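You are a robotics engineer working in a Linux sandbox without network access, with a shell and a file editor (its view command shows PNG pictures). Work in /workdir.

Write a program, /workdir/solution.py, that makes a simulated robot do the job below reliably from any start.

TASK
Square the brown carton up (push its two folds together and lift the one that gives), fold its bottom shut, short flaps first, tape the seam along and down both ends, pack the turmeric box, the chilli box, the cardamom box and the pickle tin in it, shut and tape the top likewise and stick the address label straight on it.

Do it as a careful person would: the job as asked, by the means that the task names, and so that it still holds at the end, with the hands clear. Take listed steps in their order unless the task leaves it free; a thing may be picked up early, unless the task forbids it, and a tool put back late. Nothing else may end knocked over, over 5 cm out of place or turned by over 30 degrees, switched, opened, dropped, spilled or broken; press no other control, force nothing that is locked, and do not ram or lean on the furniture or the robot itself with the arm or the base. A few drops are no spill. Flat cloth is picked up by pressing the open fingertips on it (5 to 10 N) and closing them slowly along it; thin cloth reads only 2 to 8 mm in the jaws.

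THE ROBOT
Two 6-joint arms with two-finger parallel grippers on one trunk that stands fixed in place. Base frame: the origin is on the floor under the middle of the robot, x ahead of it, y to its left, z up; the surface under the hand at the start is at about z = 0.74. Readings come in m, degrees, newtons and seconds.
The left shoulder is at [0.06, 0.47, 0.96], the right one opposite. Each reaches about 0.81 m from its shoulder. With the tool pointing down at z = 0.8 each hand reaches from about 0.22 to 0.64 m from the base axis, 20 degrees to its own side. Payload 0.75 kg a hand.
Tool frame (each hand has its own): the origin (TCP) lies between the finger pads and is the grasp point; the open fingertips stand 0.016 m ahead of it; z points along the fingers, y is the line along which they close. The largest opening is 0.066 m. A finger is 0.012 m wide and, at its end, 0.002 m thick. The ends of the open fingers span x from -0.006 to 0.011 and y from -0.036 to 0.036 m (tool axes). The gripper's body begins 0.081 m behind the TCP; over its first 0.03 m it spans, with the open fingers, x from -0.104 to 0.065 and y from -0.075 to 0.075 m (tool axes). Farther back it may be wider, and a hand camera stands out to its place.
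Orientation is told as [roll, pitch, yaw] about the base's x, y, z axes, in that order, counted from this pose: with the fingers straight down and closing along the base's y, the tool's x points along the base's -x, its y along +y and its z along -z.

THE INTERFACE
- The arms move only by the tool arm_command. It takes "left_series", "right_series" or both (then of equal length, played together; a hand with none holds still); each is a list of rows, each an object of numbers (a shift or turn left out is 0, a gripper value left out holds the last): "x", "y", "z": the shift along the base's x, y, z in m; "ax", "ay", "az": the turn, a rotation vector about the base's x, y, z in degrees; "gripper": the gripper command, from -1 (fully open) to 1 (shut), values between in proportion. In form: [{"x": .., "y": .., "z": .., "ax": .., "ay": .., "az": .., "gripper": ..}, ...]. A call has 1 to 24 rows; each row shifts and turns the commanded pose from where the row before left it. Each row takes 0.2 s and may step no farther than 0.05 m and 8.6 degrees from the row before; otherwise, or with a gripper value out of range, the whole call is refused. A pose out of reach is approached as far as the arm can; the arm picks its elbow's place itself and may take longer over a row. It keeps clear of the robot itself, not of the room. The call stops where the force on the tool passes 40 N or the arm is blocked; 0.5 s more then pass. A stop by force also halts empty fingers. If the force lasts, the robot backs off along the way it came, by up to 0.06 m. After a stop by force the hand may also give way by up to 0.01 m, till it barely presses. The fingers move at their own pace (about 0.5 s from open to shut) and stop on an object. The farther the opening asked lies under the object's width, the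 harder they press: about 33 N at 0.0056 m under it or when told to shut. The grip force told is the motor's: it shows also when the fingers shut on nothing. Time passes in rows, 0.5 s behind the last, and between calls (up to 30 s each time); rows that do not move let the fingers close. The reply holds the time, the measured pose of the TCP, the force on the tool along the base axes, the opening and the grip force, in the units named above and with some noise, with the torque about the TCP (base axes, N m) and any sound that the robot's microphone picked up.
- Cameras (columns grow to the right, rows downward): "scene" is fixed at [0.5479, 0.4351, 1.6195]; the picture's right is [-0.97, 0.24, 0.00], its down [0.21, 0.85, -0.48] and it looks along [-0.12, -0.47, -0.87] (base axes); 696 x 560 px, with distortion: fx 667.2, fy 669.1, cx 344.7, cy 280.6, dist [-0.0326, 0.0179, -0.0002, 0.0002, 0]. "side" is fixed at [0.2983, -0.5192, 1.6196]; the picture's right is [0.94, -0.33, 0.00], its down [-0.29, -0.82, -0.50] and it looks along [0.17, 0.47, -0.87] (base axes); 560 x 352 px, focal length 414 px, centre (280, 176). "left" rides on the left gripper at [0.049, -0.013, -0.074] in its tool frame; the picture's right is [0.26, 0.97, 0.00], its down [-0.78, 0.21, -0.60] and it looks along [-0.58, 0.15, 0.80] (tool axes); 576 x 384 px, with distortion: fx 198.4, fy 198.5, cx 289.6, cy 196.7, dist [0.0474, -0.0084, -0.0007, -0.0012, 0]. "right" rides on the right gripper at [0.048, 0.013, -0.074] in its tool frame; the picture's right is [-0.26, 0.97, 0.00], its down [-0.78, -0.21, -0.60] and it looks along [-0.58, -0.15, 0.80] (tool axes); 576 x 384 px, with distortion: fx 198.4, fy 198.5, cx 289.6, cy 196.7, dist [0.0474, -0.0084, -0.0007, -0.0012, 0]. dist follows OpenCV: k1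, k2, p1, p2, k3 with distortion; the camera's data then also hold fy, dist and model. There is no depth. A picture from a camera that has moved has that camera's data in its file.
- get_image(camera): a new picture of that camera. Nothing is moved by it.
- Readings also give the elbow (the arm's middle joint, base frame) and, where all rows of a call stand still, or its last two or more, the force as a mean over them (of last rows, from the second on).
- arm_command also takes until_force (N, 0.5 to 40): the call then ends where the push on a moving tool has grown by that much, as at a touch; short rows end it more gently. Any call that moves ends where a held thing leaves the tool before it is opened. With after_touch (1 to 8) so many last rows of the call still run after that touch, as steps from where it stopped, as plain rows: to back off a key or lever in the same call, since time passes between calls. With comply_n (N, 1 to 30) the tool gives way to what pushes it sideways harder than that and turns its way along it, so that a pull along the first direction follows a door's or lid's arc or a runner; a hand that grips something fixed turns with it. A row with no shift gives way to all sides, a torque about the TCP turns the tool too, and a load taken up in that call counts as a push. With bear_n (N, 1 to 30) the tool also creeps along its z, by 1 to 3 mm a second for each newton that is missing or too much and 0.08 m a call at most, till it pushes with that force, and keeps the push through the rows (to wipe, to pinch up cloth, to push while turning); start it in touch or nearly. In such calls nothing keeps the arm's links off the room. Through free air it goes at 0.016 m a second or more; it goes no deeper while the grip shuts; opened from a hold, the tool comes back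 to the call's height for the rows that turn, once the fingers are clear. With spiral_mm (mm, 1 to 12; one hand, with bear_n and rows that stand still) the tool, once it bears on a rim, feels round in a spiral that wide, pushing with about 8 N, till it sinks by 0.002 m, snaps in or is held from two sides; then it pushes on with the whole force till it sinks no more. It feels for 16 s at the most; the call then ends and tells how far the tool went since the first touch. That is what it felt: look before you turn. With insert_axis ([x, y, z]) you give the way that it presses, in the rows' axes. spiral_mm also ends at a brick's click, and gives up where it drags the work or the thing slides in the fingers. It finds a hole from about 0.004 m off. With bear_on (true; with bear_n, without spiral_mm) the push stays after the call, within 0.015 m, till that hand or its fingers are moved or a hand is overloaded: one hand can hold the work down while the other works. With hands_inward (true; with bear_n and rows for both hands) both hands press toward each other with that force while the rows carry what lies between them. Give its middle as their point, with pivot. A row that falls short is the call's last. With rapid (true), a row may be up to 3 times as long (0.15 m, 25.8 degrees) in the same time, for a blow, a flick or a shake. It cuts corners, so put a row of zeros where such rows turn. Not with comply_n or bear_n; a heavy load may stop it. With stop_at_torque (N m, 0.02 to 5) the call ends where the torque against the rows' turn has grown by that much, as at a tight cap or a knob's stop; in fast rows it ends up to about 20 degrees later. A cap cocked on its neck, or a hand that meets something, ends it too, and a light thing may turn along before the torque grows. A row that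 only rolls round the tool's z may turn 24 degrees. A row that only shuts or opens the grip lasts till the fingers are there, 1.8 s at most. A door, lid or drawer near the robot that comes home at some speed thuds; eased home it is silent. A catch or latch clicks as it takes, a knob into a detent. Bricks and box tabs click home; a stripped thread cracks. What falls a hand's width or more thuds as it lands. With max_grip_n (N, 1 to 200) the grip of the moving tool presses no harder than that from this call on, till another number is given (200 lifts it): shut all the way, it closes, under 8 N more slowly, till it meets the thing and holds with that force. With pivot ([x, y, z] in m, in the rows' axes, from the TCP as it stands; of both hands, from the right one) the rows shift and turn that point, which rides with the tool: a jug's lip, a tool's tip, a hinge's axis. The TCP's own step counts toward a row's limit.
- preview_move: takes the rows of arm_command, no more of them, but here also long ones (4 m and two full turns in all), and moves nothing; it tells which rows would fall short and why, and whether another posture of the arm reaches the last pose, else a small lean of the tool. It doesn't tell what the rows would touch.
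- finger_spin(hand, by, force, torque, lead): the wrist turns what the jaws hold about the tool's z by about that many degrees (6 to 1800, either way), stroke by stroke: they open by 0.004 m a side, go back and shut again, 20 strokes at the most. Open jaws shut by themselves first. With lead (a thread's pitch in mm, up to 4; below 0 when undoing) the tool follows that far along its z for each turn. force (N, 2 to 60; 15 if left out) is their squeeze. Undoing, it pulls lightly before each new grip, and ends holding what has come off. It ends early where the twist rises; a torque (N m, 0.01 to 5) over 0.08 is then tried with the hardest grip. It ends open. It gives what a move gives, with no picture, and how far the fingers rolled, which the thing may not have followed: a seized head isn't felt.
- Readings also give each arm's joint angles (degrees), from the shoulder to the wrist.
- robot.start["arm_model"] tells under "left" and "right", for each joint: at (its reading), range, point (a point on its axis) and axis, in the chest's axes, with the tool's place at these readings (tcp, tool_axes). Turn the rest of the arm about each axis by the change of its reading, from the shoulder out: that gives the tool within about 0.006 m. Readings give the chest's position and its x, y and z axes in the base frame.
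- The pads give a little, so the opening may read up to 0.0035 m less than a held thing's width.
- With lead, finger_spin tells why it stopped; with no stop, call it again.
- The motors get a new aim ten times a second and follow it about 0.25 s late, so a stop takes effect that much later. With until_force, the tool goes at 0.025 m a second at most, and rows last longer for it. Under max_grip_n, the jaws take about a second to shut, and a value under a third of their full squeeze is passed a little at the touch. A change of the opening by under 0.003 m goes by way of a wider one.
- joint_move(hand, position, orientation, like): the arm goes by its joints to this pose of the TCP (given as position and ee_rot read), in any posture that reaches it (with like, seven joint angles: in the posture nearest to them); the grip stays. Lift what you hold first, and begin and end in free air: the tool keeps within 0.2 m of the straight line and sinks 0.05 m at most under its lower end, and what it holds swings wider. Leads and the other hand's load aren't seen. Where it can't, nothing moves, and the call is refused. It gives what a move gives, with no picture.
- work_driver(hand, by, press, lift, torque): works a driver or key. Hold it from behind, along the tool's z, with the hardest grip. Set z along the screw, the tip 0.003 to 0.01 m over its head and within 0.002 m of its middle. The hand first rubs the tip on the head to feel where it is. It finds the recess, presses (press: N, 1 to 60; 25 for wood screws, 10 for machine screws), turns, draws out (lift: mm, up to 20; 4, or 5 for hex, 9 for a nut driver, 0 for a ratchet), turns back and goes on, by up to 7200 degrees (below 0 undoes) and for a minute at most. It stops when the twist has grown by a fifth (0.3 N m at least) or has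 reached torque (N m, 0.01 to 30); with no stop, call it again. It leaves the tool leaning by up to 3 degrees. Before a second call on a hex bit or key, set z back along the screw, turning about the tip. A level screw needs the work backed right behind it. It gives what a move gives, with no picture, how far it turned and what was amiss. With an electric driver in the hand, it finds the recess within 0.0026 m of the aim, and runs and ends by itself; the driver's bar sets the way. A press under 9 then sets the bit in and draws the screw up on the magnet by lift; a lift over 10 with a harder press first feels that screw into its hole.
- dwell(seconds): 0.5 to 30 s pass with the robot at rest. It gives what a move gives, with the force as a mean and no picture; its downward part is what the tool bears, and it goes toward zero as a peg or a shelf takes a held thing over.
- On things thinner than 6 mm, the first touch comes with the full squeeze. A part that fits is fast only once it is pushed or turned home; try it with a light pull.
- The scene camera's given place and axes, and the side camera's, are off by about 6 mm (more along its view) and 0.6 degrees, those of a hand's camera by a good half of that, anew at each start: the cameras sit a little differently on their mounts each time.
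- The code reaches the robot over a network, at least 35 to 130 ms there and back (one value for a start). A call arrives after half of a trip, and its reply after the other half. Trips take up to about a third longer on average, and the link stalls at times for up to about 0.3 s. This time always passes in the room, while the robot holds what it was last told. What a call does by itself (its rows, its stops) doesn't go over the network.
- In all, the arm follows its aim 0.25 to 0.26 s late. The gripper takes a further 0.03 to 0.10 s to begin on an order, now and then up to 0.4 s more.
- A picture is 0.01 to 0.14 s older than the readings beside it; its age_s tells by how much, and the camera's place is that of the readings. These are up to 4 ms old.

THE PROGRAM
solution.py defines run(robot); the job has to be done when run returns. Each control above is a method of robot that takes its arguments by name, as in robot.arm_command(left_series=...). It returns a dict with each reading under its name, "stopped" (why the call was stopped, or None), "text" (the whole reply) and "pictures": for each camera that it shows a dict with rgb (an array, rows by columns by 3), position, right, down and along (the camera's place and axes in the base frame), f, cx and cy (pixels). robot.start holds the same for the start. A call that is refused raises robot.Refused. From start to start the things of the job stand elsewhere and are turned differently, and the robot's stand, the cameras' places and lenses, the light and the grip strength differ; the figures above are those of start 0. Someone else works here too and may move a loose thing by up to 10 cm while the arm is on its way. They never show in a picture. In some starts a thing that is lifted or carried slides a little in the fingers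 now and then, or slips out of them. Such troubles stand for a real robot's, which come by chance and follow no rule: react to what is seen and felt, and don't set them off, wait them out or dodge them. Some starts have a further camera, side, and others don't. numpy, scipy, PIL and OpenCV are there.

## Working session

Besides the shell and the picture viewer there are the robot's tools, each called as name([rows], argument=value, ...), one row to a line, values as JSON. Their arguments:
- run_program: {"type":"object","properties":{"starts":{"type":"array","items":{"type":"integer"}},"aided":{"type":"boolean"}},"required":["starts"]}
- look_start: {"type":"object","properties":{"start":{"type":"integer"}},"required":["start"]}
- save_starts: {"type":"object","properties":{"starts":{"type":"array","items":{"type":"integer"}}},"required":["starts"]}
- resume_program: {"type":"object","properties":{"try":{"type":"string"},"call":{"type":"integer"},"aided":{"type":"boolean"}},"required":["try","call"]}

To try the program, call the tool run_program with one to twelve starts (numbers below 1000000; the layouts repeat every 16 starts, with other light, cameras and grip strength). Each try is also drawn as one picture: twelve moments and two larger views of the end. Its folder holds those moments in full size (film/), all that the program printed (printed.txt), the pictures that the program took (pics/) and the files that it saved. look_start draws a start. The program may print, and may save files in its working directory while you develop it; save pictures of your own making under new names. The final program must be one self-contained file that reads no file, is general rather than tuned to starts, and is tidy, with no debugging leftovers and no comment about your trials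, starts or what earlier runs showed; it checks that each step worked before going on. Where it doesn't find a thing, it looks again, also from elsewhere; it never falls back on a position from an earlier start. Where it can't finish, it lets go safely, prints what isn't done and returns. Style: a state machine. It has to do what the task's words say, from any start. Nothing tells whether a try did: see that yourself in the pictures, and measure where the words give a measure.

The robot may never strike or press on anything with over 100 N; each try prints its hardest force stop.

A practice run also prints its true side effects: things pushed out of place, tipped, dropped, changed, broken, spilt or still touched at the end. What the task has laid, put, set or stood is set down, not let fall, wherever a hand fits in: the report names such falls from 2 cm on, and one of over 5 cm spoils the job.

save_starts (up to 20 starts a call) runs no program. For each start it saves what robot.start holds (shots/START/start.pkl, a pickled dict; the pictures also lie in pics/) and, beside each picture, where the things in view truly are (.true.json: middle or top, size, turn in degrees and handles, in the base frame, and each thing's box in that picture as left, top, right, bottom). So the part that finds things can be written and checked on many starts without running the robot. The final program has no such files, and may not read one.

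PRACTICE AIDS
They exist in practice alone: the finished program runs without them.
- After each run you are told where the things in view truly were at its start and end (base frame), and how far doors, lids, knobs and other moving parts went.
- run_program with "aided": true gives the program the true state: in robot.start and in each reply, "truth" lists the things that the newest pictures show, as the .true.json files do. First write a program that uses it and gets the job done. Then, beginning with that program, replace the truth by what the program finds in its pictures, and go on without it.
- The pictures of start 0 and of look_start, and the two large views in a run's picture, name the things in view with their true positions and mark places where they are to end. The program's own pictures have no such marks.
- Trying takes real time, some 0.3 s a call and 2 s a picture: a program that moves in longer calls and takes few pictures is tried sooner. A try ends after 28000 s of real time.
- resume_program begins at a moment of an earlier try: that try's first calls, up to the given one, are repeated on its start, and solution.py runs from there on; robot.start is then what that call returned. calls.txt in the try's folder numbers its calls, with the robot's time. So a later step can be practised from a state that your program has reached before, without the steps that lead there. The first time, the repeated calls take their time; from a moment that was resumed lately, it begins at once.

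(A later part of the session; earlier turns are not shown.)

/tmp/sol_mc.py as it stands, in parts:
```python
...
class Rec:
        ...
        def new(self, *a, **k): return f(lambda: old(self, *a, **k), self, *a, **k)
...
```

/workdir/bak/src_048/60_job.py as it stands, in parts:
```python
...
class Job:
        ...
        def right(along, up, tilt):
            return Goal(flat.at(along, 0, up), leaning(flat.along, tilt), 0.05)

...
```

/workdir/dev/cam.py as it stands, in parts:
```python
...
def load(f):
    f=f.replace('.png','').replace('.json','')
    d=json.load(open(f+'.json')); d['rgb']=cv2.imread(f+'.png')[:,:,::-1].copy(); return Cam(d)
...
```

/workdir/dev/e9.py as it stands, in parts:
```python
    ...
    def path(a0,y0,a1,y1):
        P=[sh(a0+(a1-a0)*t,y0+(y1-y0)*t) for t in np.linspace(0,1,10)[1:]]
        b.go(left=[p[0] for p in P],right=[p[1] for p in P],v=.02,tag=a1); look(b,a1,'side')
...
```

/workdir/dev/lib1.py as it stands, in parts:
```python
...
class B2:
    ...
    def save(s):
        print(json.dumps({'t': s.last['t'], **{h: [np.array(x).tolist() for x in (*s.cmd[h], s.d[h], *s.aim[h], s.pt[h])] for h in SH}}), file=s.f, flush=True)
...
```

run_program(starts=[113,114,115,116])

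```text
start 113: the program ran to its end; ended at 997 s after 700 calls; force stops 0; side effects: none; picture: runs/079_start113/film.png
truly, at the start (base frame, m): brown carton middle [0.46, -0.231, 0.742], turned -92.0 degrees; turmeric box middle [0.382, 0.225, 0.757], turned -31.0 degrees; brown carton inside top [0.415, -0.229, 0.828], turned -92.0 degrees; chilli box middle [0.388, 0.072, 0.757], turned 30.0 degrees; cardamom box middle [0.539, 0.222, 0.755], turned 149.0 degrees; pickle tin middle [0.383, -0.047, 0.761], turned 126.0 degrees; address label middle [0.578, 0.038, 0.815], turned -89.0 degrees; brown carton left bottom flap middle [0.371, -0.192, 0.749], turned to 0.0 degrees (shut 90.0, open 0.0); brown carton front bottom flap middle [0.366, -0.227, 0.742], turned to 0.0 degrees (shut 90.0, open 0.0); brown carton left wall middle [0.461, -0.196, 0.749], turned to 2.0 degrees (shut 90.0, open 0.0); brown carton left top flap middle [0.551, -0.199, 0.749], turned to 0.0 degrees (shut 90.0, open 0.0); brown carton front top flap middle [0.554, -0.235, 0.742], turned to 0.0 degrees (shut 90.0, open 0.0); brown carton back bottom flap middle [0.359, -0.397, 0.752], turned to 0.0 degrees (shut 90.0, open 0.0); brown carton back wall middle [0.453, -0.401, 0.752], turned to 178.0 degrees (shut 90.0, open 0.0); brown carton right bottom flap middle [0.362, -0.432, 0.745], turned to -0.0 degrees (shut 90.0, open 0.0); brown carton right wall middle [0.452, -0.436, 0.745], turned to 2.0 degrees (shut 90.0, open 0.0)
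truly, at the end (base frame, m): brown carton middle [0.515, -0.106, 0.792], turned -66.0 degrees; address label middle [0.399, -0.161, 0.845], turned -156.0 degrees; brown carton right top flap middle [0.468, -0.217, 0.838], turned to 91.1 degrees (shut 90.0, open 0.0); brown carton back top flap middle [0.399, -0.166, 0.843], turned to 90.2 degrees (shut 90.0, open 0.0)
truly, parts that move: brown carton left bottom flap turns from 90 (shut) to 0 (open) degrees: 0 at the start, 0 to 94.4 on the way, 89.7 at the end; brown carton front bottom flap turns from 90 (shut) to 0 (open) degrees: 0 at the start, -1.5 to 90.3 on the way, 90 at the end; brown carton left wall turns from 90 (shut) to 0 (open) degrees: 2 at the start, 2 to 135 on the way, 87.7 at the end; brown carton left top flap turns from 90 (shut) to 0 (open) degrees: 0 at the start, 0 to 94.7 on the way, 90 at the end; brown carton front top flap turns from 90 (shut) to 0 (open) degrees: 0 at the start, -1 to 90.3 on the way, 90.2 at the end; brown carton back bottom flap turns from 90 (shut) to 0 (open) degrees: 0 at the start, 0 to 90.3 on the way, 90 at the end; brown carton back wall turns from 90 (shut) to 0 (open) degrees: 178 at the start, 45 to 178 on the way, 92.3 at the end; brown carton right bottom flap turns from 90 (shut) to 0 (open) degrees: -0 at the start, -0 to 172 on the way, 89.7 at the end
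The job is done.

start 114: the program ran to its end; ended at 957 s after 685 calls; force stops 0; side effects: none; picture: runs/079_start114/film.png
truly, at the start (base frame, m): brown carton middle [0.496, -0.185, 0.742], turned -90.0 degrees; turmeric box middle [0.35, -0.007, 0.757], turned 166.0 degrees; brown carton inside top [0.451, -0.185, 0.828], turned -90.0 degrees; chilli box middle [0.399, 0.149, 0.757], turned -157.0 degrees; cardamom box middle [0.501, 0.02, 0.755], turned -80.0 degrees; pickle tin middle [0.51, 0.212, 0.761], turned 25.0 degrees; address label middle [0.616, 0.065, 0.815], turned -90.0 degrees; label feeder middle [0.642, 0.065, 0.777], turned -90.0 degrees; brown carton left bottom flap middle [0.406, -0.15, 0.749], turned to 0.0 degrees (shut 90.0, open 0.0); brown carton front bottom flap middle [0.402, -0.185, 0.742], turned to 0.0 degrees (shut 90.0, open 0.0); brown carton left wall middle [0.496, -0.15, 0.749], turned to 2.0 degrees (shut 90.0, open 0.0); brown carton left top flap middle [0.586, -0.15, 0.749], turned to 0.0 degrees (shut 90.0, open 0.0); brown carton back bottom flap middle [0.402, -0.355, 0.752], turned to 0.0 degrees (shut 90.0, open 0.0); brown carton front top flap middle [0.59, -0.185, 0.742], turned to 0.0 degrees (shut 90.0, open 0.0)
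truly, at the end (base frame, m): brown carton middle [0.506, -0.104, 0.792], turned -62.0 degrees; address label middle [0.392, -0.164, 0.845], turned -154.0 degrees; brown carton right top flap middle [0.466, -0.214, 0.838], turned to 91.0 degrees (shut 90.0, open 0.0); brown carton back top flap middle [0.39, -0.165, 0.843], turned to 90.2 degrees (shut 90.0, open 0.0)
truly, parts that move: brown carton left bottom flap turns from 90 (shut) to 0 (open) degrees: 0 at the start, 0 to 94.1 on the way, 89.7 at the end; brown carton front bottom flap turns from 90 (shut) to 0 (open) degrees: 0 at the start, -0.9 to 90.3 on the way, 90 at the end; brown carton left wall turns from 90 (shut) to 0 (open) degrees: 2 at the start, 2 to 135 on the way, 89.9 at the end; brown carton left top flap turns from 90 (shut) to 0 (open) degrees: 0 at the start, 0 to 94.3 on the way, 90 at the end; brown carton back bottom flap turns from 90 (shut) to 0 (open) degrees: 0 at the start, 0 to 90.3 on the way, 90.1 at the end; brown carton front top flap turns from 90 (shut) to 0 (open) degrees: 0 at the start, -2 to 90.3 on the way, 90.2 at the end; brown carton right bottom flap turns from 90 (shut) to 0 (open) degrees: -0 at the start, -0 to 172 on the way, 89.7 at the end; brown carton back wall turns from 90 (shut) to 0 (open) degrees: 178 at the start, 45 to 178 on the way, 90.1 at the end
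The job is done.

start 115: the program ran to its end; ended at 994 s after 707 calls; force stops 0; side effects: none; picture: runs/079_start115/film.png
truly, at the start (base frame, m): brown carton middle [0.509, -0.007, 0.742], turned -90.0 degrees; turmeric box middle [0.318, 0.113, 0.757], turned -31.0 degrees; brown carton inside top [0.464, -0.007, 0.828], turned -90.0 degrees; chilli box middle [0.377, 0.314, 0.757], turned -90.0 degrees; cardamom box middle [0.412, 0.184, 0.755], turned -91.0 degrees; pickle tin middle [0.616, 0.351, 0.761], turned -14.0 degrees; address label middle [0.539, 0.225, 0.815], turned -91.0 degrees; brown carton front bottom flap middle [0.415, -0.007, 0.742], turned to 0.0 degrees (shut 90.0, open 0.0); brown carton left bottom flap middle [0.419, 0.028, 0.749], turned to 0.0 degrees (shut 90.0, open 0.0); brown carton back bottom flap middle [0.417, -0.177, 0.752], turned to 0.0 degrees (shut 90.0, open 0.0); brown carton left wall middle [0.509, 0.028, 0.749], turned to 2.0 degrees (shut 90.0, open 0.0); brown carton right bottom flap middle [0.421, -0.212, 0.745], turned to -0.0 degrees (shut 90.0, open 0.0); label feeder middle [0.565, 0.225, 0.777], turned -91.0 degrees; brown carton back wall middle [0.511, -0.177, 0.752], turned to 178.0 degrees (shut 90.0, open 0.0); brown carton left top flap middle [0.599, 0.029, 0.749], turned to 0.0 degrees (shut 90.0, open 0.0); brown carton front top flap middle [0.603, -0.006, 0.742], turned to 0.0 degrees (shut 90.0, open 0.0)
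truly, at the end (base frame, m): brown carton middle [0.511, -0.103, 0.792], turned -63.0 degrees; address label middle [0.399, -0.164, 0.845], turned -152.0 degrees; brown carton right top flap middle [0.469, -0.214, 0.837], turned to 93.1 degrees (shut 90.0, open 0.0); brown carton back top flap middle [0.396, -0.164, 0.843], turned to 90.1 degrees (shut 90.0, open 0.0)
truly, parts that move: brown carton front bottom flap turns from 90 (shut) to 0 (open) degrees: 0 at the start, -0.2 to 90.3 on the way, 90 at the end; brown carton left bottom flap turns from 90 (shut) to 0 (open) degrees: 0 at the start, 0 to 94.3 on the way, 89.7 at the end; brown carton back bottom flap turns from 90 (shut) to 0 (open) degrees: 0 at the start, -0.4 to 90.3 on the way, 90 at the end; brown carton left wall turns from 90 (shut) to 0 (open) degrees: 2 at the start, 2 to 135 on the way, 89 at the end; brown carton right bottom flap turns from 90 (shut) to 0 (open) degrees: -0 at the start, -0 to 172 on the way, 89.7 at the end; brown carton back wall turns from 90 (shut) to 0 (open) degrees: 178 at the start, 45 to 178 on the way, 91 at the end; brown carton left top flap turns from 90 (shut) to 0 (open) degrees: 0 at the start, 0 to 94.9 on the way, 89.9 at the end; brown carton front top flap turns from 90 (shut) to 0 (open) degrees: 0 at the start, 0 to 90.3 on the way, 90.2 at the end
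The job is done.

start 116: the program ran to its end; ended at 1106 s after 774 calls; force stops 0; side effects: none; picture: runs/079_start116/film.png
truly, at the start (base frame, m): brown carton middle [0.514, -0.186, 0.742], turned -94.0 degrees; turmeric box middle [0.446, 0.02, 0.757], turned -6.0 degrees; brown carton inside top [0.47, -0.183, 0.828], turned -94.0 degrees; chilli box middle [0.438, 0.157, 0.757], turned 25.0 degrees; cardamom box middle [0.547, 0.028, 0.755], turned -98.0 degrees; pickle tin middle [0.507, 0.291, 0.761], turned -64.0 degrees; address label middle [0.657, 0.147, 0.815], turned -63.0 degrees; brown carton left bottom flap middle [0.427, -0.145, 0.749], turned to 0.0 degrees (shut 90.0, open 0.0); brown carton front bottom flap middle [0.421, -0.18, 0.742], turned to 0.0 degrees (shut 90.0, open 0.0); brown carton back bottom flap middle [0.41, -0.35, 0.752], turned to 0.0 degrees (shut 90.0, open 0.0); brown carton left wall middle [0.516, -0.151, 0.749], turned to 2.0 degrees (shut 90.0, open 0.0); brown carton right bottom flap middle [0.412, -0.385, 0.745], turned to -0.0 degrees (shut 90.0, open 0.0); brown carton back wall middle [0.503, -0.356, 0.752], turned to 178.0 degrees (shut 90.0, open 0.0); brown carton right wall middle [0.501, -0.391, 0.745], turned to 2.0 degrees (shut 90.0, open 0.0); brown carton left top flap middle [0.606, -0.157, 0.749], turned to 0.0 degrees (shut 90.0, open 0.0); brown carton front top flap middle [0.608, -0.192, 0.742], turned to 0.0 degrees (shut 90.0, open 0.0)
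truly, at the end (base frame, m): brown carton middle [0.514, -0.105, 0.792], turned -62.0 degrees; address label middle [0.393, -0.167, 0.845], turned -154.0 degrees; brown carton right top flap middle [0.474, -0.217, 0.838], turned to 91.4 degrees (shut 90.0, open 0.0); brown carton back top flap middle [0.399, -0.169, 0.843], turned to 90.1 degrees (shut 90.0, open 0.0)
truly, parts that move: brown carton left bottom flap turns from 90 (shut) to 0 (open) degrees: 0 at the start, 0 to 94.3 on the way, 89.7 at the end; brown carton front bottom flap turns from 90 (shut) to 0 (open) degrees: 0 at the start, -0.2 to 90.3 on the way, 90 at the end; brown carton back bottom flap turns from 90 (shut) to 0 (open) degrees: 0 at the start, -0.1 to 90.3 on the way, 90.1 at the end; brown carton left wall turns from 90 (shut) to 0 (open) degrees: 2 at the start, 2 to 135 on the way, 89.4 at the end; brown carton right bottom flap turns from 90 (shut) to 0 (open) degrees: -0 at the start, -0 to 172 on the way, 89.7 at the end; brown carton back wall turns from 90 (shut) to 0 (open) degrees: 178 at the start, 45 to 178 on the way, 90.6 at the end; brown carton right wall turns from 90 (shut) to 0 (open) degrees: 2 at the start, 2 to 135 on the way, 89.4 at the end; brown carton left top flap turns from 90 (shut) to 0 (open) degrees: 0 at the start, 0 to 94.5 on the way, 89.9 at the end
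Trouble in tape: the right arm was stopped on its way.
The job is done.
```

```bash
cd /workdir && python3 dev/f2.py 079; head -c 600 runs/079_start116/calls.txt; echo; grep -n -i "stop\|block" runs/079_start116/calls.txt | cut -c1-300 | head -40
```

```text
1 3.6 s arm_command
2 3.7 s get_image
3 3.8 s get_image
4 3.9 s get_image
5 4.0 s get_image
6 9.4 s arm_command
7 13.0 s arm_command
8 13.1 s get_image
9 13.2 s get_image
10 18.6 s arm_command
11 20.8 s arm_command
12 20.9 s get_image
13 21.0 s get_image
14 23.6 s arm_command
15 23.7 s get_image
16 23.8 s get_image
17 23.9 s get_image
18 24.0 s get_image
19 29.6 s arm_command
20 30.6 s arm_command
21 30.7 s get_image
22 30.8 s get_image
23 36.3 s arm_command
24 42.0 s arm_command
25 42.0 s get_image
26 42.1 s get_image
27 46.1 s arm_command
28 46.2 s get_image
29 46.3 s get_image
30 46.4 s get
```

```bash
cd /workdir && sed -n 425,680p src/60_job.py
```

```text
                      for up, gap in ((0.05, 0), (0, 0), (0, 0.02))])
        self.carry_carton(plan, new)


# ---------------------------------------------------------------- the tape

class TapeWork(Bench):
    """Taking the tape gun, drawing it along the seam and putting it back."""
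    PUSH, HARDER = 6.5, 8.5  # of the roller on the card: at first, and where the tape has not taken
    # Postures with its nose down; held any flatter, its weight turns it in the jaws.
    HANGING = vec(3, 4, 94, -83, 38, 89), vec(0, -15, 112, -78, -30, 78)
    # Its lean and skew on the left end, where the hand comes near the robot's platform; the flattest first.
    SLANTS = (92, 0), (86, 0), (86, 8), (80, 0), (80, 8), (76, 8), (72, 8), (70, 8), (64, 8), (54, 8)

    def gun_grips(self, gun, slid=0.0, droops=(0.0,)):
        """Ways down to the gun's handle, and up again with its nose trailing on the table till it hangs.

        Last, while it is low, it turns its heavy side away from the table's edge.
        """
        first = gun.frame.at(gun.GRIP - AHEAD * slid)
        last = vec(0.45, min(first[1], -0.55), first[2])
        outwards = bearing(last - self.right.shoulder)
        for droop, aside in product(droops, range(0, 25, 4)):
            yaw, path = gun.yaw + aside, []
            for a in range(0, 73, 12):
                nose = heading(yaw + (outwards + 79 - yaw) * (a / 72) ** 1.5)
                tilt, up = a + 4 - droop * a / 72, (0.197 + slid) * sin(a) - 0.02 * (1 - cos(a))
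                path.append(Goal(first + (last - first) * min(a / 48, 1) + UP * up,
                                 tool_axes(-nose * sin(tilt) - UP * cos(tilt), nose)))
            hanging = Goal(path[-1].place + UP * 0.06)
            turned = Goal(hanging.place + AHEAD * 0.05, leaning(heading(outwards - 28), 80 - droop))
            yield [Goal(first + UP * 0.07, path[0].axes, 0.05), *path, hanging, turned]

    def seat_gun(self, gun, slip):
        self.jaws = gun.in_jaws(slip)
        self.right.hold(gun, gun.WEIGHT, [(*self.jaws.at(ball[:3]), ball[3]) for ball in gun.BALLS])

    @property
    def gun_slip(self):
        """How far the jaws now are behind the place where they took the handle, and how far the nose droops."""
        nose = self.jaws.axes[:, 0]
        return Gun.GRIP[0] + self.jaws.place @ nose, np.degrees(np.arcsin(nose[2]))

    def take_gun(self):
        body, arm, gun = self.body, self.right, self.things["gun"]
        if isinstance(gun, FallenGun):
            raise Trouble("the tape gun was not found")
        arm.point = NONE
        path = self.reach_one("gun", arm, partial(self.gun_grips, gun), fitting=wrist_for_gun)
        body.move(right=path[1], step=0.012)
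        body.move(right=Goal(opening=0))
        if not 0.015 < arm.width < 0.03:
            raise Trouble("the tape gun is not in the jaws")
        self.gun_home = self.gun_home or replace(gun)
        self.seat_gun(self.things.pop("gun"), np.zeros(6))
        arm.weight = gun.WEIGHT / 2
        body.move(right=path[2:], step=0.02)
        arm.weight = gun.WEIGHT
        for q in self.HANGING:
            body.swing(arm, q)

    def put_gun_back(self):
        """Lay it down at its place; till the top is shut, no nearer than leaves the hand room for the flaps."""
        body, arm, place = self.body, self.right, replace(self.gun_home)
        if not self.carton.upright:
            place.y = min(place.y, -0.545)
        for q in self.HANGING[::-1] if arm.aim[4] < 0 else ():
            body.swing(arm, q)
        arm.point = NONE
        slid, droop = self.gun_slip
        chosen = body.choose(arm, self.gun_grips(place, slid, (droop, droop / 2, 0)), "carton", wrist_for_gun)
        if not chosen:
            raise Trouble("the tape gun's place is out of reach")
        path, q = chosen
        body.swing(arm, plan_lines({arm: path}, {arm: q})[-1][arm][0])
        body.correct(arm)
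        body.move(right=[goal.shifted(UP * 0.01) for goal in path[-2:0:-1]], step=0.015)
        arm.hold(None)
        self.things["gun"] = place
        body.move(right=path[1], step=0.004)
        body.move(right=Goal(opening=0.05))
        body.move(right=path[0], step=0.02)
        arm.point = FINGERTIP

    def tip_fallen_gun(self):
        """Push it from its edge onto its side, with a rising stroke so that it does not slide."""
        gun = self.things["gun"]

        def plan():
            hub = gun.frame.at(gun.HUB)
            for side, tilt in product((1, -1), (0, 20, 35, 50)):
                axes = leaning(heading(bearing(hub - self.right.shoulder)), tilt)
                yield [Goal(hub + gun.frame.axes[:, 2] * side * out + UP * up, axes, 0.002)
                       for out, up in ((0.06, 0.13), (0.06, 0.01), (0.04, 0.01), (-0.035, 0.05), (-0.035, 0.13))]
        self.body.move(right=self.reach_one("gun", self.right, plan)[1:], step=0.008)

    def fallen_gun_grips(self):
        """Ways to take it by the handle's end, so that it swings nose down between the jaws."""
        gun = self.things["gun"]
        for tilt, aside in product((0, 20, -20), (0, 12, -12)):
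            towards = heading(gun.yaw + gun.roll + aside)
            axes = leaning(towards, tilt)
            first = gun.foot + gun.frame.axes @ gun.END + UP * 0.023 + axes @ FINGERTIP
            yield [Goal(first + UP * 0.09, axes, 0.05), Goal(first), Goal(first + UP * 0.1),
                   Goal(vec(0.4, -0.55, gun.table + gun.LENGTH + 0.034), leaning(towards, 0))]

    def pick_up_fallen_gun(self):
        """Lift it till it hangs, and lay it down at its place."""
        body, arm, gun, home = self.body, self.right, self.things["gun"], self.gun_home
        last, nose = home.frame.at(gun.END), heading(home.yaw)

        def laying(short):
            return [Goal(last + nose * (gun.LENGTH * (1 - cos(a)) - short * min(a / 30, 1))
                         + UP * (gun.LENGTH * sin(a) + up), leaning(nose, a * 0.55))
                    for a, up in [(74, 0.04)] + [(a, -0.003) for a in np.linspace(74, 0, 9)]] + [Goal(last + UP * 0.08)]
        path = self.reach_one("gun", arm, self.fallen_gun_grips, fitting=wrist_down)
        body.move(right=path[1], step=0.012)
        body.move(right=Goal(opening=0))
        if not 0.015 < arm.width < 0.03:
            raise Trouble("the tape gun is not in the jaws")
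        arm.hold(self.things.pop("gun"), gun.WEIGHT, (0, 0, 0.17, 0.06))
        body.move(right=path[2:], step=0.015)
        arm.point = NONE
        path = body.approach(arm, map(laying, (0, 0.04, 0.08, 0.12)), "gun", wrist_down)
        body.move(right=path[1:-2], step=0.012)
        arm.hold(None)
        self.things["gun"] = FallenGun(*home.values, home.table)
        body.move(right=path[-2], step=0.006)
        body.move(right=Goal(opening=0.05))
        body.move(right=path[-1], step=0.02)
        arm.point = FINGERTIP

    def see_gun_in_hand(self):
        """See how the gun sits in the jaws, and make its roller the hand's working point."""
        arm, hand, views = self.right, self.right.hand, self.eyes.look(*self.arms)
        fits = [fit(lambda values: arm.held.solids(hand.carrying(Gun.in_jaws(values))), (slid, 0, 0, 0, turned, 0),
                    (0.006, 0.001, 0.004, 1, 6, 1), views, (0.02, 0.015, 0.01, 0.005, 0.003))
                for slid, turned in ((0, 0), (0, -15), (0.025, 10), (0.06, 0), (0.09, 0))]
        found = max(fits, key=lambda seat: seat.merit)
        self.seat_gun(arm.held, found.values)
        if found.support < 0.2 or arm.width < 0.015 or self.gun_slip[0] > 0.035:
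            raise Trouble("the tape gun does not sit in the jaws")
        arm.point = self.jaws.at(Gun.ROLLER)

    def roller(self, along, up, lean, push_along=0.0, push_up=0.0, skew=0):
        """The gun with its roller in the seam's plane, flat to the card, and its handle leaning towards the left end.

        High up, a drooping gun stays askew, since righting it would stretch the wrist.
        """
        c = self.carton
        skew -= 0 if c.upright else max(self.gun_slip[1] - 5, 0) * cos(lean)
        nose = -UP * cos(lean) - c.along * sin(lean)
        axes = np.column_stack([nose, np.cross(-c.across, nose), -c.across])
        axes = about_z((c.corner - 90) * abs(sin(lean))) @ turn(c.along * skew) @ axes
        return Goal(c.at(along, 0, up), axes @ self.jaws.axes.T, None, c.along * push_along + UP * push_up)

    def roll_up(self, push):
        """Up the right end and over its edge.

        Rolling wrenches the gun in the jaws unless it lies nearly flat.
        Where the table leaves no room for that, it dabs.
        """
        if self.carton.upright:
            steps = [(along, up, lean, force) for up, lean in ((-0.03, -64), (-0.019, -71), (-0.009, -77))
                     for along, force in ((-0.14, 0), (-0.136, push), (-0.14, 0))][:-1]
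        else:
            steps = [(-0.136, -0.038, -84, push), (-0.136, -0.008, -84, push, 1)]
        steps = [(-0.16, *steps[0][1:3]), *steps, (-0.134, 0.01, -84, 4, 1), (-0.128, 0.03, -84)]
        return [self.roller(*step) for step in steps]

    def roll_down(self, push, first=0):
        """Over the left edge to a stand-off, onto that end, down it, and away over the blade; from step `first` on."""
        def way(lean, skew):
            roller, skewed, flat = self.roller, partial(self.roller, skew=skew), min(lean + 9, 92)
            low = skewed(0.136, -0.058 if lean > 70 else -0.038, lean, -push - 1.5, -1.5)
            return [roller(0.124, 0.018, 8, 2, -8), roller(0.14, 0.02, 14, 2), roller(0.162, 0.02, 25),
                    roller(0.162, 0.002, 50), skewed(0.149, -0.011, flat), skewed(0.136, -0.011, flat, -push, -1),
                    low, low.pushing(NONE), roller(0.14, -0.038, 38), roller(0.16, -0.05, 14),
                    roller(0.19, -0.055, 14), roller(0.195, 0.06, 20)]
        return self.right.first_possible([way(*slant)[first:] for slant in self.SLANTS], self.obstacles("carton"))

    def hold_beside_seam(self):
        """The left hand makes way for the gun and holds the carton down by its far flap, well inside its corner."""
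        body, c = self.body, self.carton
        on = Goal(c.at(0.065, 0.063, 0.011))
        aside = self.left.first_possible(
            [Goal(c.at(0.08, 0, 0.03)), Goal(c.at(0.09, 0.067, 0.035), leaning(-heading(c.yaw + slant), 63), 0.01),
             on.shifted(UP * 0.009), on.pushing(-UP * 18), Goal(c.at(0.053, 0.063, 0))] for slant in range(46, 75, 2))
        body.move(left=aside[:2])
        body.correct(self.left)
        body.move(left=aside[2:4], step=0.01)

    def tape_right_end(self):
        body, push = self.body, self.PUSH
        self.reach_one("carton", self.right, lambda: [self.roll_up(push)])
        for _ in range(3):
            self.see_gun_in_hand()
            way, body.heard = self.roll_up(push), ""
            body.move(right=way[0], step=0.01)
            body.correct(self.right)
            body.move(right=way[1:], step=0.005)
            if body.heard.endswith("rip"):
                return
            if not body.heard:
                push = self.HARDER
            body.move(right=self.right.by(-self.carton.along * 0.035))
        raise Trouble("the tape does not take on the right end")

    def land_roller(self, along):
        """Bring the roller down on the seam; gives how high it then rides over the rim."""
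        self.body.move(right=self.roller(along, 0.03, 8), step=0.01)
        self.body.correct(self.right)
        self.body.move(right=[self.roller(along, 0.018, 8), self.roller(along + 0.003, 0.018, 8, 1, -9)], step=0.005)
        return self.right.now.place[2] - self.carton.rim

    def tape_seam(self, push):
        body, c, arm, roller = self.body, self.carton, self.right, self.roller
        body.move(right=[roller(-0.12, 0.034, 8), roller(-0.106, 0.032, 8)])
        self.see_gun_in_hand()
        top = self.land_roller(-0.106)
        if top < 0.006:
            raise Trouble("the roller slid off the edge")
        body.move(right=[roller(along, top, 7, 1, -4.5 - push) for along in (-0.1, -0.015)], step=0.008)
        self.see_gun_in_hand()
        if abs((arm.now.place - c.foot) @ c.across) > 0.006:
            body.move(right=[arm.by(NONE), arm.by(UP * 0.012)], step=0.006)
            self.land_roller(-0.018)
        self.hold_beside_seam()
        body.move(right=[roller(along, top, 7, 1, -4.5 - push) for along in (-0.005, 0.1)], step=0.008)

    def tape_left_end(self, push):
        """Roll down it and cut; tells whether the tape has snapped before the cut."""
        body, left = self.body, self.left
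        body.move(right=self.roll_down(push)[:4], step=0.006)
        self.see_gun_in_hand()
        way = self.roll_down(push, 3)
        body.move(right=way[:2], step=0.006)
        body.correct(self.right)
        body.move(left.goal.pushing(left.push + self.carton.along * 3), way[2], step=0.004)
        snapped = "snap" in body.heard
        body.move(right=way[3], step=0.005)
        body.move(right=way[4:], step=0.012)
        return snapped

    def draw_tape(self, push):
        """Lay one strip up the right end, along the seam and down the left end; tells whether it snapped on the way."""
        self.tape_right_end()
        self.body.heard = ""
        self.tape_seam(push)
        snapped = self.tape_left_end(push)
        self.carton.flaps[:] = 90
        self.body.move(left=[self.left.by(NONE), self.left.by(UP * 0.02), self.left.back(0.1)])
        self.body.rest(self.left)
        self.body.move(right=[self.roller(along, 0.055, 8) for along in (0.17, -0.15)])
        return snapped
```

View /workdir/v/a.png

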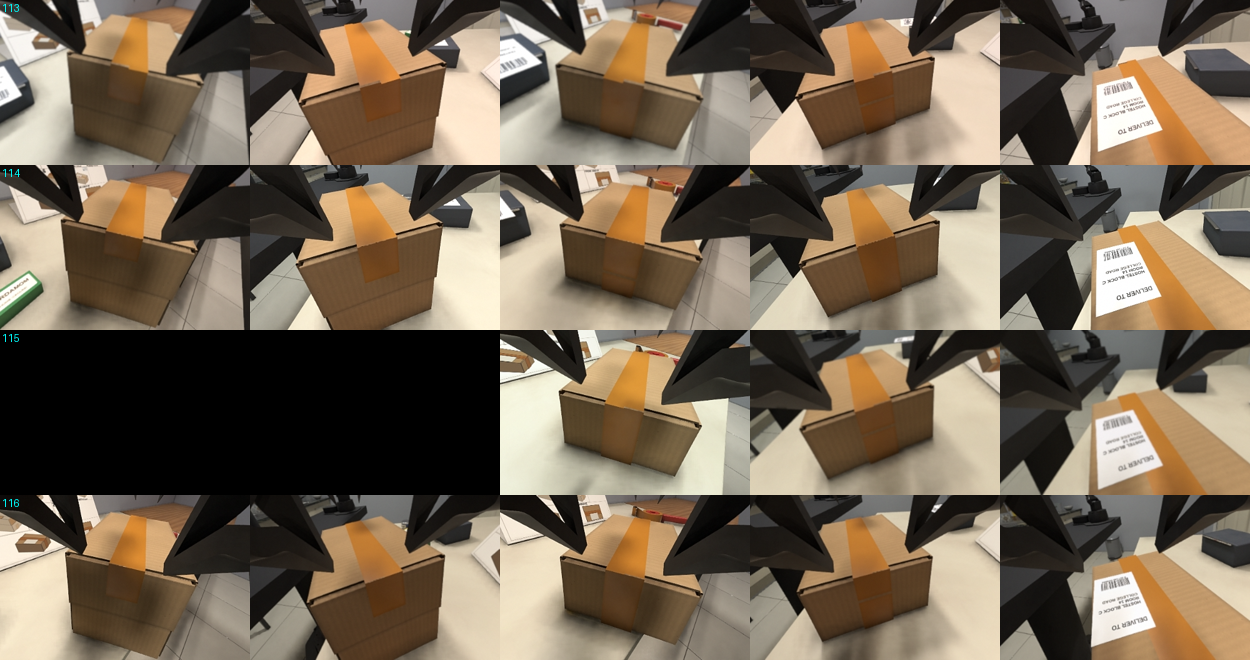

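```bash
cd /workdir && sed -n 1,230p src/70_states.py; for s in 115 116; do awk '{printf "%s:%s:%s ", $1,$2,substr($4,1,1)} END{print ""}' runs/079_start$s/calls.txt | cut -c1-100; done; ls runs/079_start116/pics | wc -l
```

```text
# ---------------------------------------------------------------- the states

class Job(GoodsWork, CartonWork, TapeWork, LabelWork):
    """The state machine: each state does one step, checks it and gives the next state."""
    STEPS = ("square the carton", "shut and tape the bottom", "pack the goods", "shut and tape the top",
             "stick the label on straight")

    def __init__(self, robot):
        super().__init__(robot)
        self.done = 0  # of the steps
        self.bendings = 0  # of the carton past square
        self.shiftings = 0  # of the carton to its work place
        self.grip = self.gun_home = self.jaws = None
        self.tape_push, self.snapped = self.PUSH, False
        self.stuck = set()  # goods for which no other place was found

    def find_things(self):
        self.survey()
        return self.make_room

    def make_room(self):
        if self.draw_near():
            return self.make_room
        site, in_the_way = self.squaring_site()
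        movable = [good for good in in_the_way if good.name not in self.stuck]
        if movable:
            if not self.park(movable, self.goods_keep_out(site)):
                self.stuck.update(good.name for good in movable)
        elif site is not self.carton:
            self.body.rest(self.left)
            self.drag("carton", self.right, site.foot - self.carton.foot, site.yaw - self.carton.yaw)
        else:
            return self.square_up
        return self.make_room

    def square_up(self):
        corner = self.carton.corner
        if corner < 9:
            self.open_flat()
        else:
            self.reach_both(lambda arm: [[self.at_folds(self.carton.corner, 0.018, gap)[arm is self.right]
                                          for gap in (0.03, 0)]])
        self.bendings += 1
        self.bend_square(40 if corner < 9 else corner)
        return self.judge_opening

    def judge_opening(self):
        c = self.carton
        if c.corner < 9:
            self.things["carton"] = Flat(c.x, c.y, c.yaw, c.table)
            return self.make_room
        return self.stand if c.corner > max(73 - 8 * self.bendings, 40) else self.square_up

    def stand(self):
        self.stand_up(self.work_place)
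        return self.place_carton

    def place_carton(self):
        """Each try that leaves the carton a little off widens what is accepted."""
        c, place, leeway = self.carton, self.work_place, 1 + self.shiftings / 6
        self.done = max(self.done, 1)
        square = c.upright or c.flaps[1] > 80 or abs(c.corner - 90.5) < 3 * leeway
        if square and norm(c.foot - place.foot) < 0.016 * leeway and abs(c.yaw - place.yaw) < 5 * leeway:
            self.shiftings = 0
            return self.shut
        self.shiftings += 1
        self.shift_carton(place)
        return self.place_carton

    def shut(self):
        long_flaps = self.carton.flaps[2:]
        if long_flaps.max() < 20:
            self.fold_short_flaps()
        if long_flaps.min() < 45:
            self.fold_long_flaps()
        else:
            self.press_long_flaps()
        self.hold_long_flaps()
        return self.tape

    def tape(self):
        self.take_gun()
        self.see_gun_in_hand()
        slid, droop = self.gun_slip
        if slid > 0.02 or abs(droop) > 16:
            print("The tape gun has shifted in the jaws.")
            self.put_gun_back()
            return self.tape
        self.snapped = self.draw_tape(self.tape_push)
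        self.put_gun_back()
        return self.check_tape

    def fetch_gun(self):
        gun = self.things["gun"]
        clear = clearance(vec((*gun.frame.at(gun.END), 0.1)), self.obstacles("gun", "table")) > 0
        if gun.roll % 180:
            self.tip_fallen_gun()
        elif clear and self.body.choose(self.right, self.fallen_gun_grips(), "gun", wrist_down):
            self.pick_up_fallen_gun()
        else:
            self.drag("gun", self.right, unit(vec(0.45, -0.58, gun.table) - gun.foot) * 0.09)
        return self.recover

    def check_tape(self):
        self.bring_back(self.work_place)
        gaps = self.tape_gaps()
        if gaps or self.snapped:
            print("No tape on %s." % " and ".join(gaps) if gaps else "The tape is not in one piece.")
            self.tape_push = self.HARDER
            return self.place_carton
        self.done += 1
        return self.label if self.carton.upright else self.turn

    def turn(self):
        self.bring_back(self.work_place)
        self.turn_over()
        return self.check_turn

    def check_turn(self):
        c, side = self.carton, self.taped_side()
        c.upright, c.flaps = not side, np.full(4, 90.0 if side else 0.0)
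        if side == 180:
            return self.turn
        if side:
            self.stand_up(self.packing_place, side // 90)
            return self.check_turn
        return self.pack

    def pack(self):
        """The two large boxes go to the left end, the other two goods to the middle."""
        for good in self.goods:
            if good.fallen and self.carton.patch()[1].distance(good.foot + UP * 0.02) < 0:
                del self.things[good.name]
        goods, count = sorted(self.goods, key=lambda good: good.y), len(GOODS) - len(self.goods)
        if not goods:
            self.done = 3
            return self.place_carton
        if self.bring_back(self.packing_place):
            return self.pack
        due = [good for good in goods if good.size.max() > 0.08 and count < 2] or goods
        hold, along = (Hold(28, behind=0.015), 0.057) if count < 2 else (Hold(10), -0.008)
        turned = next(filter(None, (self.packing_grip(good, hold) for good in due)), None)
        if turned:
            self.body.rest(self.left)
            if self.lift_good(self.right, turned, hold):
                self.put_inside(along, (-1) ** count)
        elif not self.hand_over(due, hold) and not self.draw_near():
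            keep_out = np.array([(self.carton.x - 0.03, 0.03, self.table.height, 0.05)]), due[0].boxes()
            if not self.park([good for good in goods if good is not due[0] and self.in_the_way(good, keep_out, 0.028)],
                             keep_out):
                raise Trouble("the %s cannot be taken" % due[0].name)
        return self.pack

    def label(self):
        if not self.left.held:
            self.bring_back(self.work_place)
            self.take_label()
        askew = self.stick_label(self.grip)
        if askew is not None and askew < 8:
            self.done = 5
        self.body.rest(self.right)
        return None

    def let_go(self, keep=()):
        """Put down what the hands hold, and take them clear."""
        body = self.body
        body.take(body.robot.dwell(seconds=0.5))
        for arm in self.arms if self.right.held else self.arms[::-1]:
            held = arm.held
            x, y, _ = arm.hand.place
            if isinstance(held, Good) and arm.width < 0.012:
                self.things[held.name] = replace(held, x=x, y=y, fallen=True)
            elif isinstance(held, FallenGun) or isinstance(held, Gun) and arm.width < 0.012:
                self.things["gun"] = FallenGun(x, y, 0, held.table)
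            elif isinstance(held, Gun):
                away = unit((arm.now.place - self.carton.foot) * vec(1, 1, 0)) * 0.03
                body.rest(self.left)
                body.retreat(arm, [arm.by(away), arm.by(away + UP * 0.1)], [arm.by(UP * 0.1)])
                self.put_gun_back()
            elif isinstance(held, Good):
                body.retreat(arm, [arm.by(UP * 0.2)], [arm.by(UP * 0.1)])
                self.put_down(arm, held)
            if held not in keep:
                arm.hold(None)
                arm.point = FINGERTIP
                body.move_one(arm, Goal(arm.goal.place, None, min(arm.width + 0.02, WIDE)), may_stop=True)
            if np.abs(arm.aim - body.REST).max() > 10:
                body.retreat(arm, [arm.back(0.07)], [arm.back(0.03)])
        body.rest(*self.arms)

    def recover(self):
        """Come clear, see how things stand, and go on from there."""
        self.let_go(keep=("label",))
        if not self.things:
            return self.find_things
        lost, c = self.look_round(), self.carton
        if "carton" in lost:
            raise Trouble("the carton was not found")
        gun, home = self.things["gun"], self.gun_home
        if isinstance(gun, FallenGun) and "gun" not in lost:
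            if gun.roll or norm(gun.foot - home.foot) > 0.03 or abs(wrap(gun.yaw - home.yaw)) > 12:
                return self.fetch_gun
            self.things["gun"] = Gun(gun.x, gun.y, wrap(gun.yaw), gun.table)
        if isinstance(c, Flat):
            return self.judge_opening
        if self.done == 2:
            return self.pack if len(self.goods) < len(GOODS) else self.check_turn
        if self.done == 4:
            return self.label
        return self.check_tape if c.taped else self.place_carton


def run(robot):
    job, visits = Job(robot), Counter()
    state, mishaps = job.find_things, (Trouble, robot.Refused, LookupError, ValueError)
    while state:
        visits[state, job.done] += 1
        if visits[state, job.done] > (20 if state in (job.make_room, job.pack) else 10):
            break
        try:
            state = state()
        except mishaps as trouble:
            print("Trouble in %s: %s." % (state.__name__, trouble))
            state = job.recover
    if state:
        try:
            job.let_go()
        except mishaps as trouble:
            print("The hands are not clear: %s." % trouble)
    print("Not done: %s." % "; ".join(job.STEPS[job.done:]) if job.done < len(job.STEPS) else "The job is done.")
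1:4.2:a 2:4.3:g 3:4.3:g 4:4.4:g 5:4.5:g 6:9.9:a 7:13.5:a 8:13.5:g 9:13.6:g 10:19.0:a 11:21.2:a 12:21
1:3.6:a 2:3.7:g 3:3.8:g 4:3.9:g 5:4.0:g 6:9.4:a 7:13.0:a 8:13.1:g 9:13.2:g 10:18.6:a 11:20.8:a 12:20
562
```

```bash
cd /workdir && cat dev/f2.py; python3 - <<'E'
import json,glob,os
for s in (115,116):
    print(s)
    out=[]
    for f in sorted(glob.glob(f'runs/079_start{s}/pics/*right.json')):
        j=json.load(open(f)); out.append("%s:%s"%(os.path.basename(f)[:3],','.join('%.2f'%x for x in j['position'])))
    print(' '.join(out))
E
```

```text
"""f2.py RUN : end views (bottom L/R, top L/R), packed carton and last film picture of clean runs -> v/a.png, v/b.png"""
import sys,glob,json,numpy as np
from PIL import Image,ImageDraw
runs=sorted(sum([glob.glob('/workdir/runs/%s*'%a) for a in sys.argv[1:]],[]))
rows=[]
for d in runs:
    P=[]
    for f in sorted(glob.glob(d+'/pics/*_left.json')):
        n=int(f.split('/')[-1].split('_')[0]); g='%s/pics/%03d_right.json'%(d,n+1)
        try: P.append((n,json.load(open(f)),json.load(open(g))))
        except OSError: pass
    ends=[(n,l['position'][2]) for n,l,r in P if abs(l['position'][2]-r['position'][2])<.03 and .36<np.linalg.norm(np.subtract(l['position'],r['position']))<.56
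          and l['along'][1]<-.5 and r['along'][1]>.5 and l['along'][2]<-.15 and r['along'][2]<-.15 and r['position'][0]-l['position'][0]>.1]
    b=[n for n,z in ends if .99<z<1.06][-1:]; t=[n for n,z in ends if z<.98][-1:]
    ims=[]
    for s in (b,t):
        for k,h in ((0,'left'),(1,'right')):
            ims.append(Image.open('%s/pics/%03d_%s.png'%(d,s[0]+k,h)).convert('RGB').rotate(180).crop((90,120,490,384)).resize((250,165)) if s else Image.new('RGB',(250,165)))
    last=sorted(glob.glob(d+'/pics/*_right.png'))[-1]
    ims.append(Image.open(last).convert('RGB').rotate(180).crop((90,120,490,384)).resize((250,165)))
    row=Image.new('RGB',(1250,165))
    for i,im in enumerate(ims): row.paste(im,(i*250,0))
    ImageDraw.Draw(row).text((2,2),d.split('start')[1],fill='cyan'); rows.append(row)
for name,part in (('a',rows[:6]),('b',rows[6:])):
    if part:
        W=Image.new('RGB',(1250,165*len(part)))
        for i,r in enumerate(part): W.paste(r,(0,165*i))
        W.save('/workdir/v/%s.png'%name)
115
000:0.30,-0.03,1.08 003:0.23,-0.44,1.22 010:0.31,-0.19,1.02 015:0.26,-0.55,0.98 018:0.28,-0.62,0.96 025:0.36,-0.62,0.98 031:0.26,-0.26,1.01 034:0.31,-0.18,1.06 041:0.50,-0.29,1.04 045:0.42,-0.54,0.98 077:0.46,-0.12,0.89 084:0.33,-0.18,0.91 093:0.34,-0.45,0.85 108:0.35,-0.30,1.04 122:0.32,-0.38,0.88 136:0.57,-0.38,0.94 144:0.51,-0.42,0.89 152:0.52,-0.44,0.89 160:0.51,-0.41,1.00 174:0.41,-0.31,1.06 189:0.40,-0.40,1.00 200:0.42,-0.39,0.94 222:0.44,-0.43,0.94 228:0.52,-0.49,0.90 244:0.44,-0.39,1.17 250:0.49,-0.48,0.88 254:0.49,-0.48,0.88 261:0.41,-0.32,1.10 269:0.36,-0.23,1.08 283:0.24,0.00,1.03 318:0.51,-0.42,1.03 330:0.53,-0.36,0.94 339:0.42,-0.48,0.87 348:0.41,-0.46,1.02 375:0.31,-0.05,0.87 387:0.43,-0.25,1.01 416:0.31,-0.05,0.87 427:0.41,-0.25,1.02 454:0.38,-0.03,0.90 465:0.42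,-0.30,1.03 493:0.35,-0.01,0.90 505:0.42,-0.30,1.04 522:0.42,-0.47,0.80 532:0.54,-0.39,0.81 541:0.53,-0.36,0.91 549:0.43,-0.26,0.98 563:0.42,-0.34,0.91 574:0.44,-0.34,0.86 593:0.46,-0.38,0.85 600:0.52,-0.53,0.90 615:0.44,-0.39,1.16 622:0.51,-0.42,0.85 626:0.51,-0.42,0.85 635:0.43,-0.26,1.01 644:0.38,-0.18,1.00 654:0.26,0.06,0.94 684:0.53,-0.36,0.94 708:0.45,-0.30,1.05 711:0.45,-0.30,1.05 731:0.45,-0.30,1.00 734:0.45,-0.30,1.00
116
000:0.31,-0.20,1.12 003:0.24,-0.44,1.21 010:0.31,-0.19,1.02 015:0.27,-0.55,0.98 019:0.28,-0.61,0.96 026:0.36,-0.62,0.97 032:0.26,-0.26,1.00 035:0.31,-0.17,1.05 042:0.50,-0.29,1.03 046:0.42,-0.54,0.97 114:0.46,-0.28,0.90 121:0.38,-0.22,0.91 131:0.39,-0.50,0.84 145:0.39,-0.35,1.04 157:0.39,-0.41,0.88 167:0.59,-0.40,0.95 177:0.53,-0.42,0.89 187:0.54,-0.45,0.90 194:0.52,-0.41,1.00 205:0.43,-0.31,1.06 217:0.42,-0.40,1.01 231:0.44,-0.39,0.95 253:0.46,-0.43,0.95 260:0.62,-0.63,0.90 272:0.44,-0.40,1.18 278:0.52,-0.49,0.88 282:0.52,-0.49,0.88 289:0.43,-0.33,1.10 297:0.38,-0.24,1.08 306:0.25,-0.01,1.02 337:0.53,-0.41,1.03 348:0.56,-0.37,0.95 357:0.43,-0.48,0.87 366:0.41,-0.45,1.03 392:0.30,0.00,0.88 404:0.43,-0.25,1.01 432:0.33,-0.04,0.87 443:0.41,-0.25,1.03 471:0.35,-0.01,0.90 482:0.42,-0.30,1.03 511:0.35,-0.01,0.90 522:0.41,-0.30,1.04 539:0.42,-0.47,0.81 551:0.55,-0.40,0.82 560:0.53,-0.37,0.92 569:0.44,-0.26,0.98 582:0.43,-0.35,0.92 593:0.45,-0.34,0.87 611:0.47,-0.38,0.86 617:0.62,-0.63,0.90 630:0.44,-0.40,1.18 636:0.52,-0.45,0.86 640:0.52,-0.45,0.86 648:0.43,-0.28,1.02 656:0.39,-0.19,1.00 665:0.26,0.05,0.94 689:0.24,-0.44,1.21 694:0.34,-0.50,1.20 697:0.29,-0.31,1.21 700:0.48,-0.42,1.17 709:0.42,-0.83,0.93 730:0.24,-0.43,1.21 735:0.35,-0.50,1.20 738:0.29,-0.31,1.21 741:0.48,-0.42,1.17 754:0.53,-0.36,0.95 778:0.46,-0.30,1.06 781:0.46,-0.30,1.06 799:0.46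,-0.30,1.00 802:0.46,-0.30,1.00
```

```bash
cd /workdir && ls runs/079_start116/pics | sed -n '/^66/,/^73/p' | grep png | tr '\n' ' '; sed -n 620,720p runs/079_start116/calls.txt | awk '{printf "%s:%s:%s ", $1,$2,substr($4,1,1)} END{print ""}'; python3 - <<'E'
from PIL import Image
import glob
W=Image.new('RGB',(1152,384))
for i,f in enumerate(['329_left','330_right']):
    W.paste(Image.open(f'/workdir/runs/079_start115/pics/{f}.png').convert('RGB').rotate(180),(576*i,0))
W.save('/workdir/v/b.png')
E
```

```text
664_left.png 665_right.png 666_scene.png 667_side.png 688_left.png 689_right.png 690_scene.png 691_side.png 693_left.png 694_right.png 696_left.png 697_right.png 699_left.png 700_right.png 701_scene.png 702_side.png 704_scene.png 705_side.png 709_right.png 710_scene.png 711_side.png 729_left.png 620:863.6:a 621:864.4:a 622:866.4:a 623:869.4:a 624:869.5:g 625:869.6:g 626:869.7:g 627:869.8:g 628:874.5:a 629:875.4:a 630:877.9:a 631:881.7:a 632:885.6:a 633:885.6:g 634:885.7:g 635:885.8:g 636:885.9:g 637:888.4:a 638:889.2:a 639:890.6:a 640:893.2:a 641:898.6:a 642:899.4:a 643:902.2:a 644:906.6:a 645:910.0:a 646:912.0:a 647:912.9:a 648:914.3:j 649:915.7:a 650:918.0:a 651:919.1:d 652:920.4:a 653:921.6:a 654:923.2:a 655:927.9:a 656:929.2:a 657:929.3:g 658:929.3:g 659:929.4:g 660:929.5:g 661:932.3:a 662:932.4:g 663:932.5:g 664:935.1:a 665:935.2:g 666:935.3:g 667:939.2:a 668:939.3:g 669:939.4:g 670:939.5:g 671:939.6:g 672:943.4:a 673:943.5:g 674:943.5:g 675:959.3:a 676:960.1:a 677:960.9:a 678:961.0:g 679:961.1:g 680:961.1:g 681:963.7:a 682:965.2:a 683:970.6:a 684:972.4:a 685:974.5:a 686:975.4:a 687:980.9:a 688:983.0:a 689:985.2:a 690:986.2:a 691:988.0:a 692:989.1:d 693:990.1:a 694:991.7:a 695:992.5:a 696:995.5:a 697:996.7:a 698:996.8:g 699:996.9:g 700:997.0:g 701:997.1:g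 702:999.9:a 703:1000.0:g 704:1000.1:g 705:1002.7:a 706:1002.8:g 707:1002.8:g 708:1006.7:a 709:1006.7:g 710:1006.8:g 711:1006.9:g 712:1007.0:g 713:1010.8:a 714:1010.9:g 715:1011.0:g 716:1027.0:a 717:1028.0:a 718:1028.8:a 719:1032.9:a 720:1033.7:a 
```

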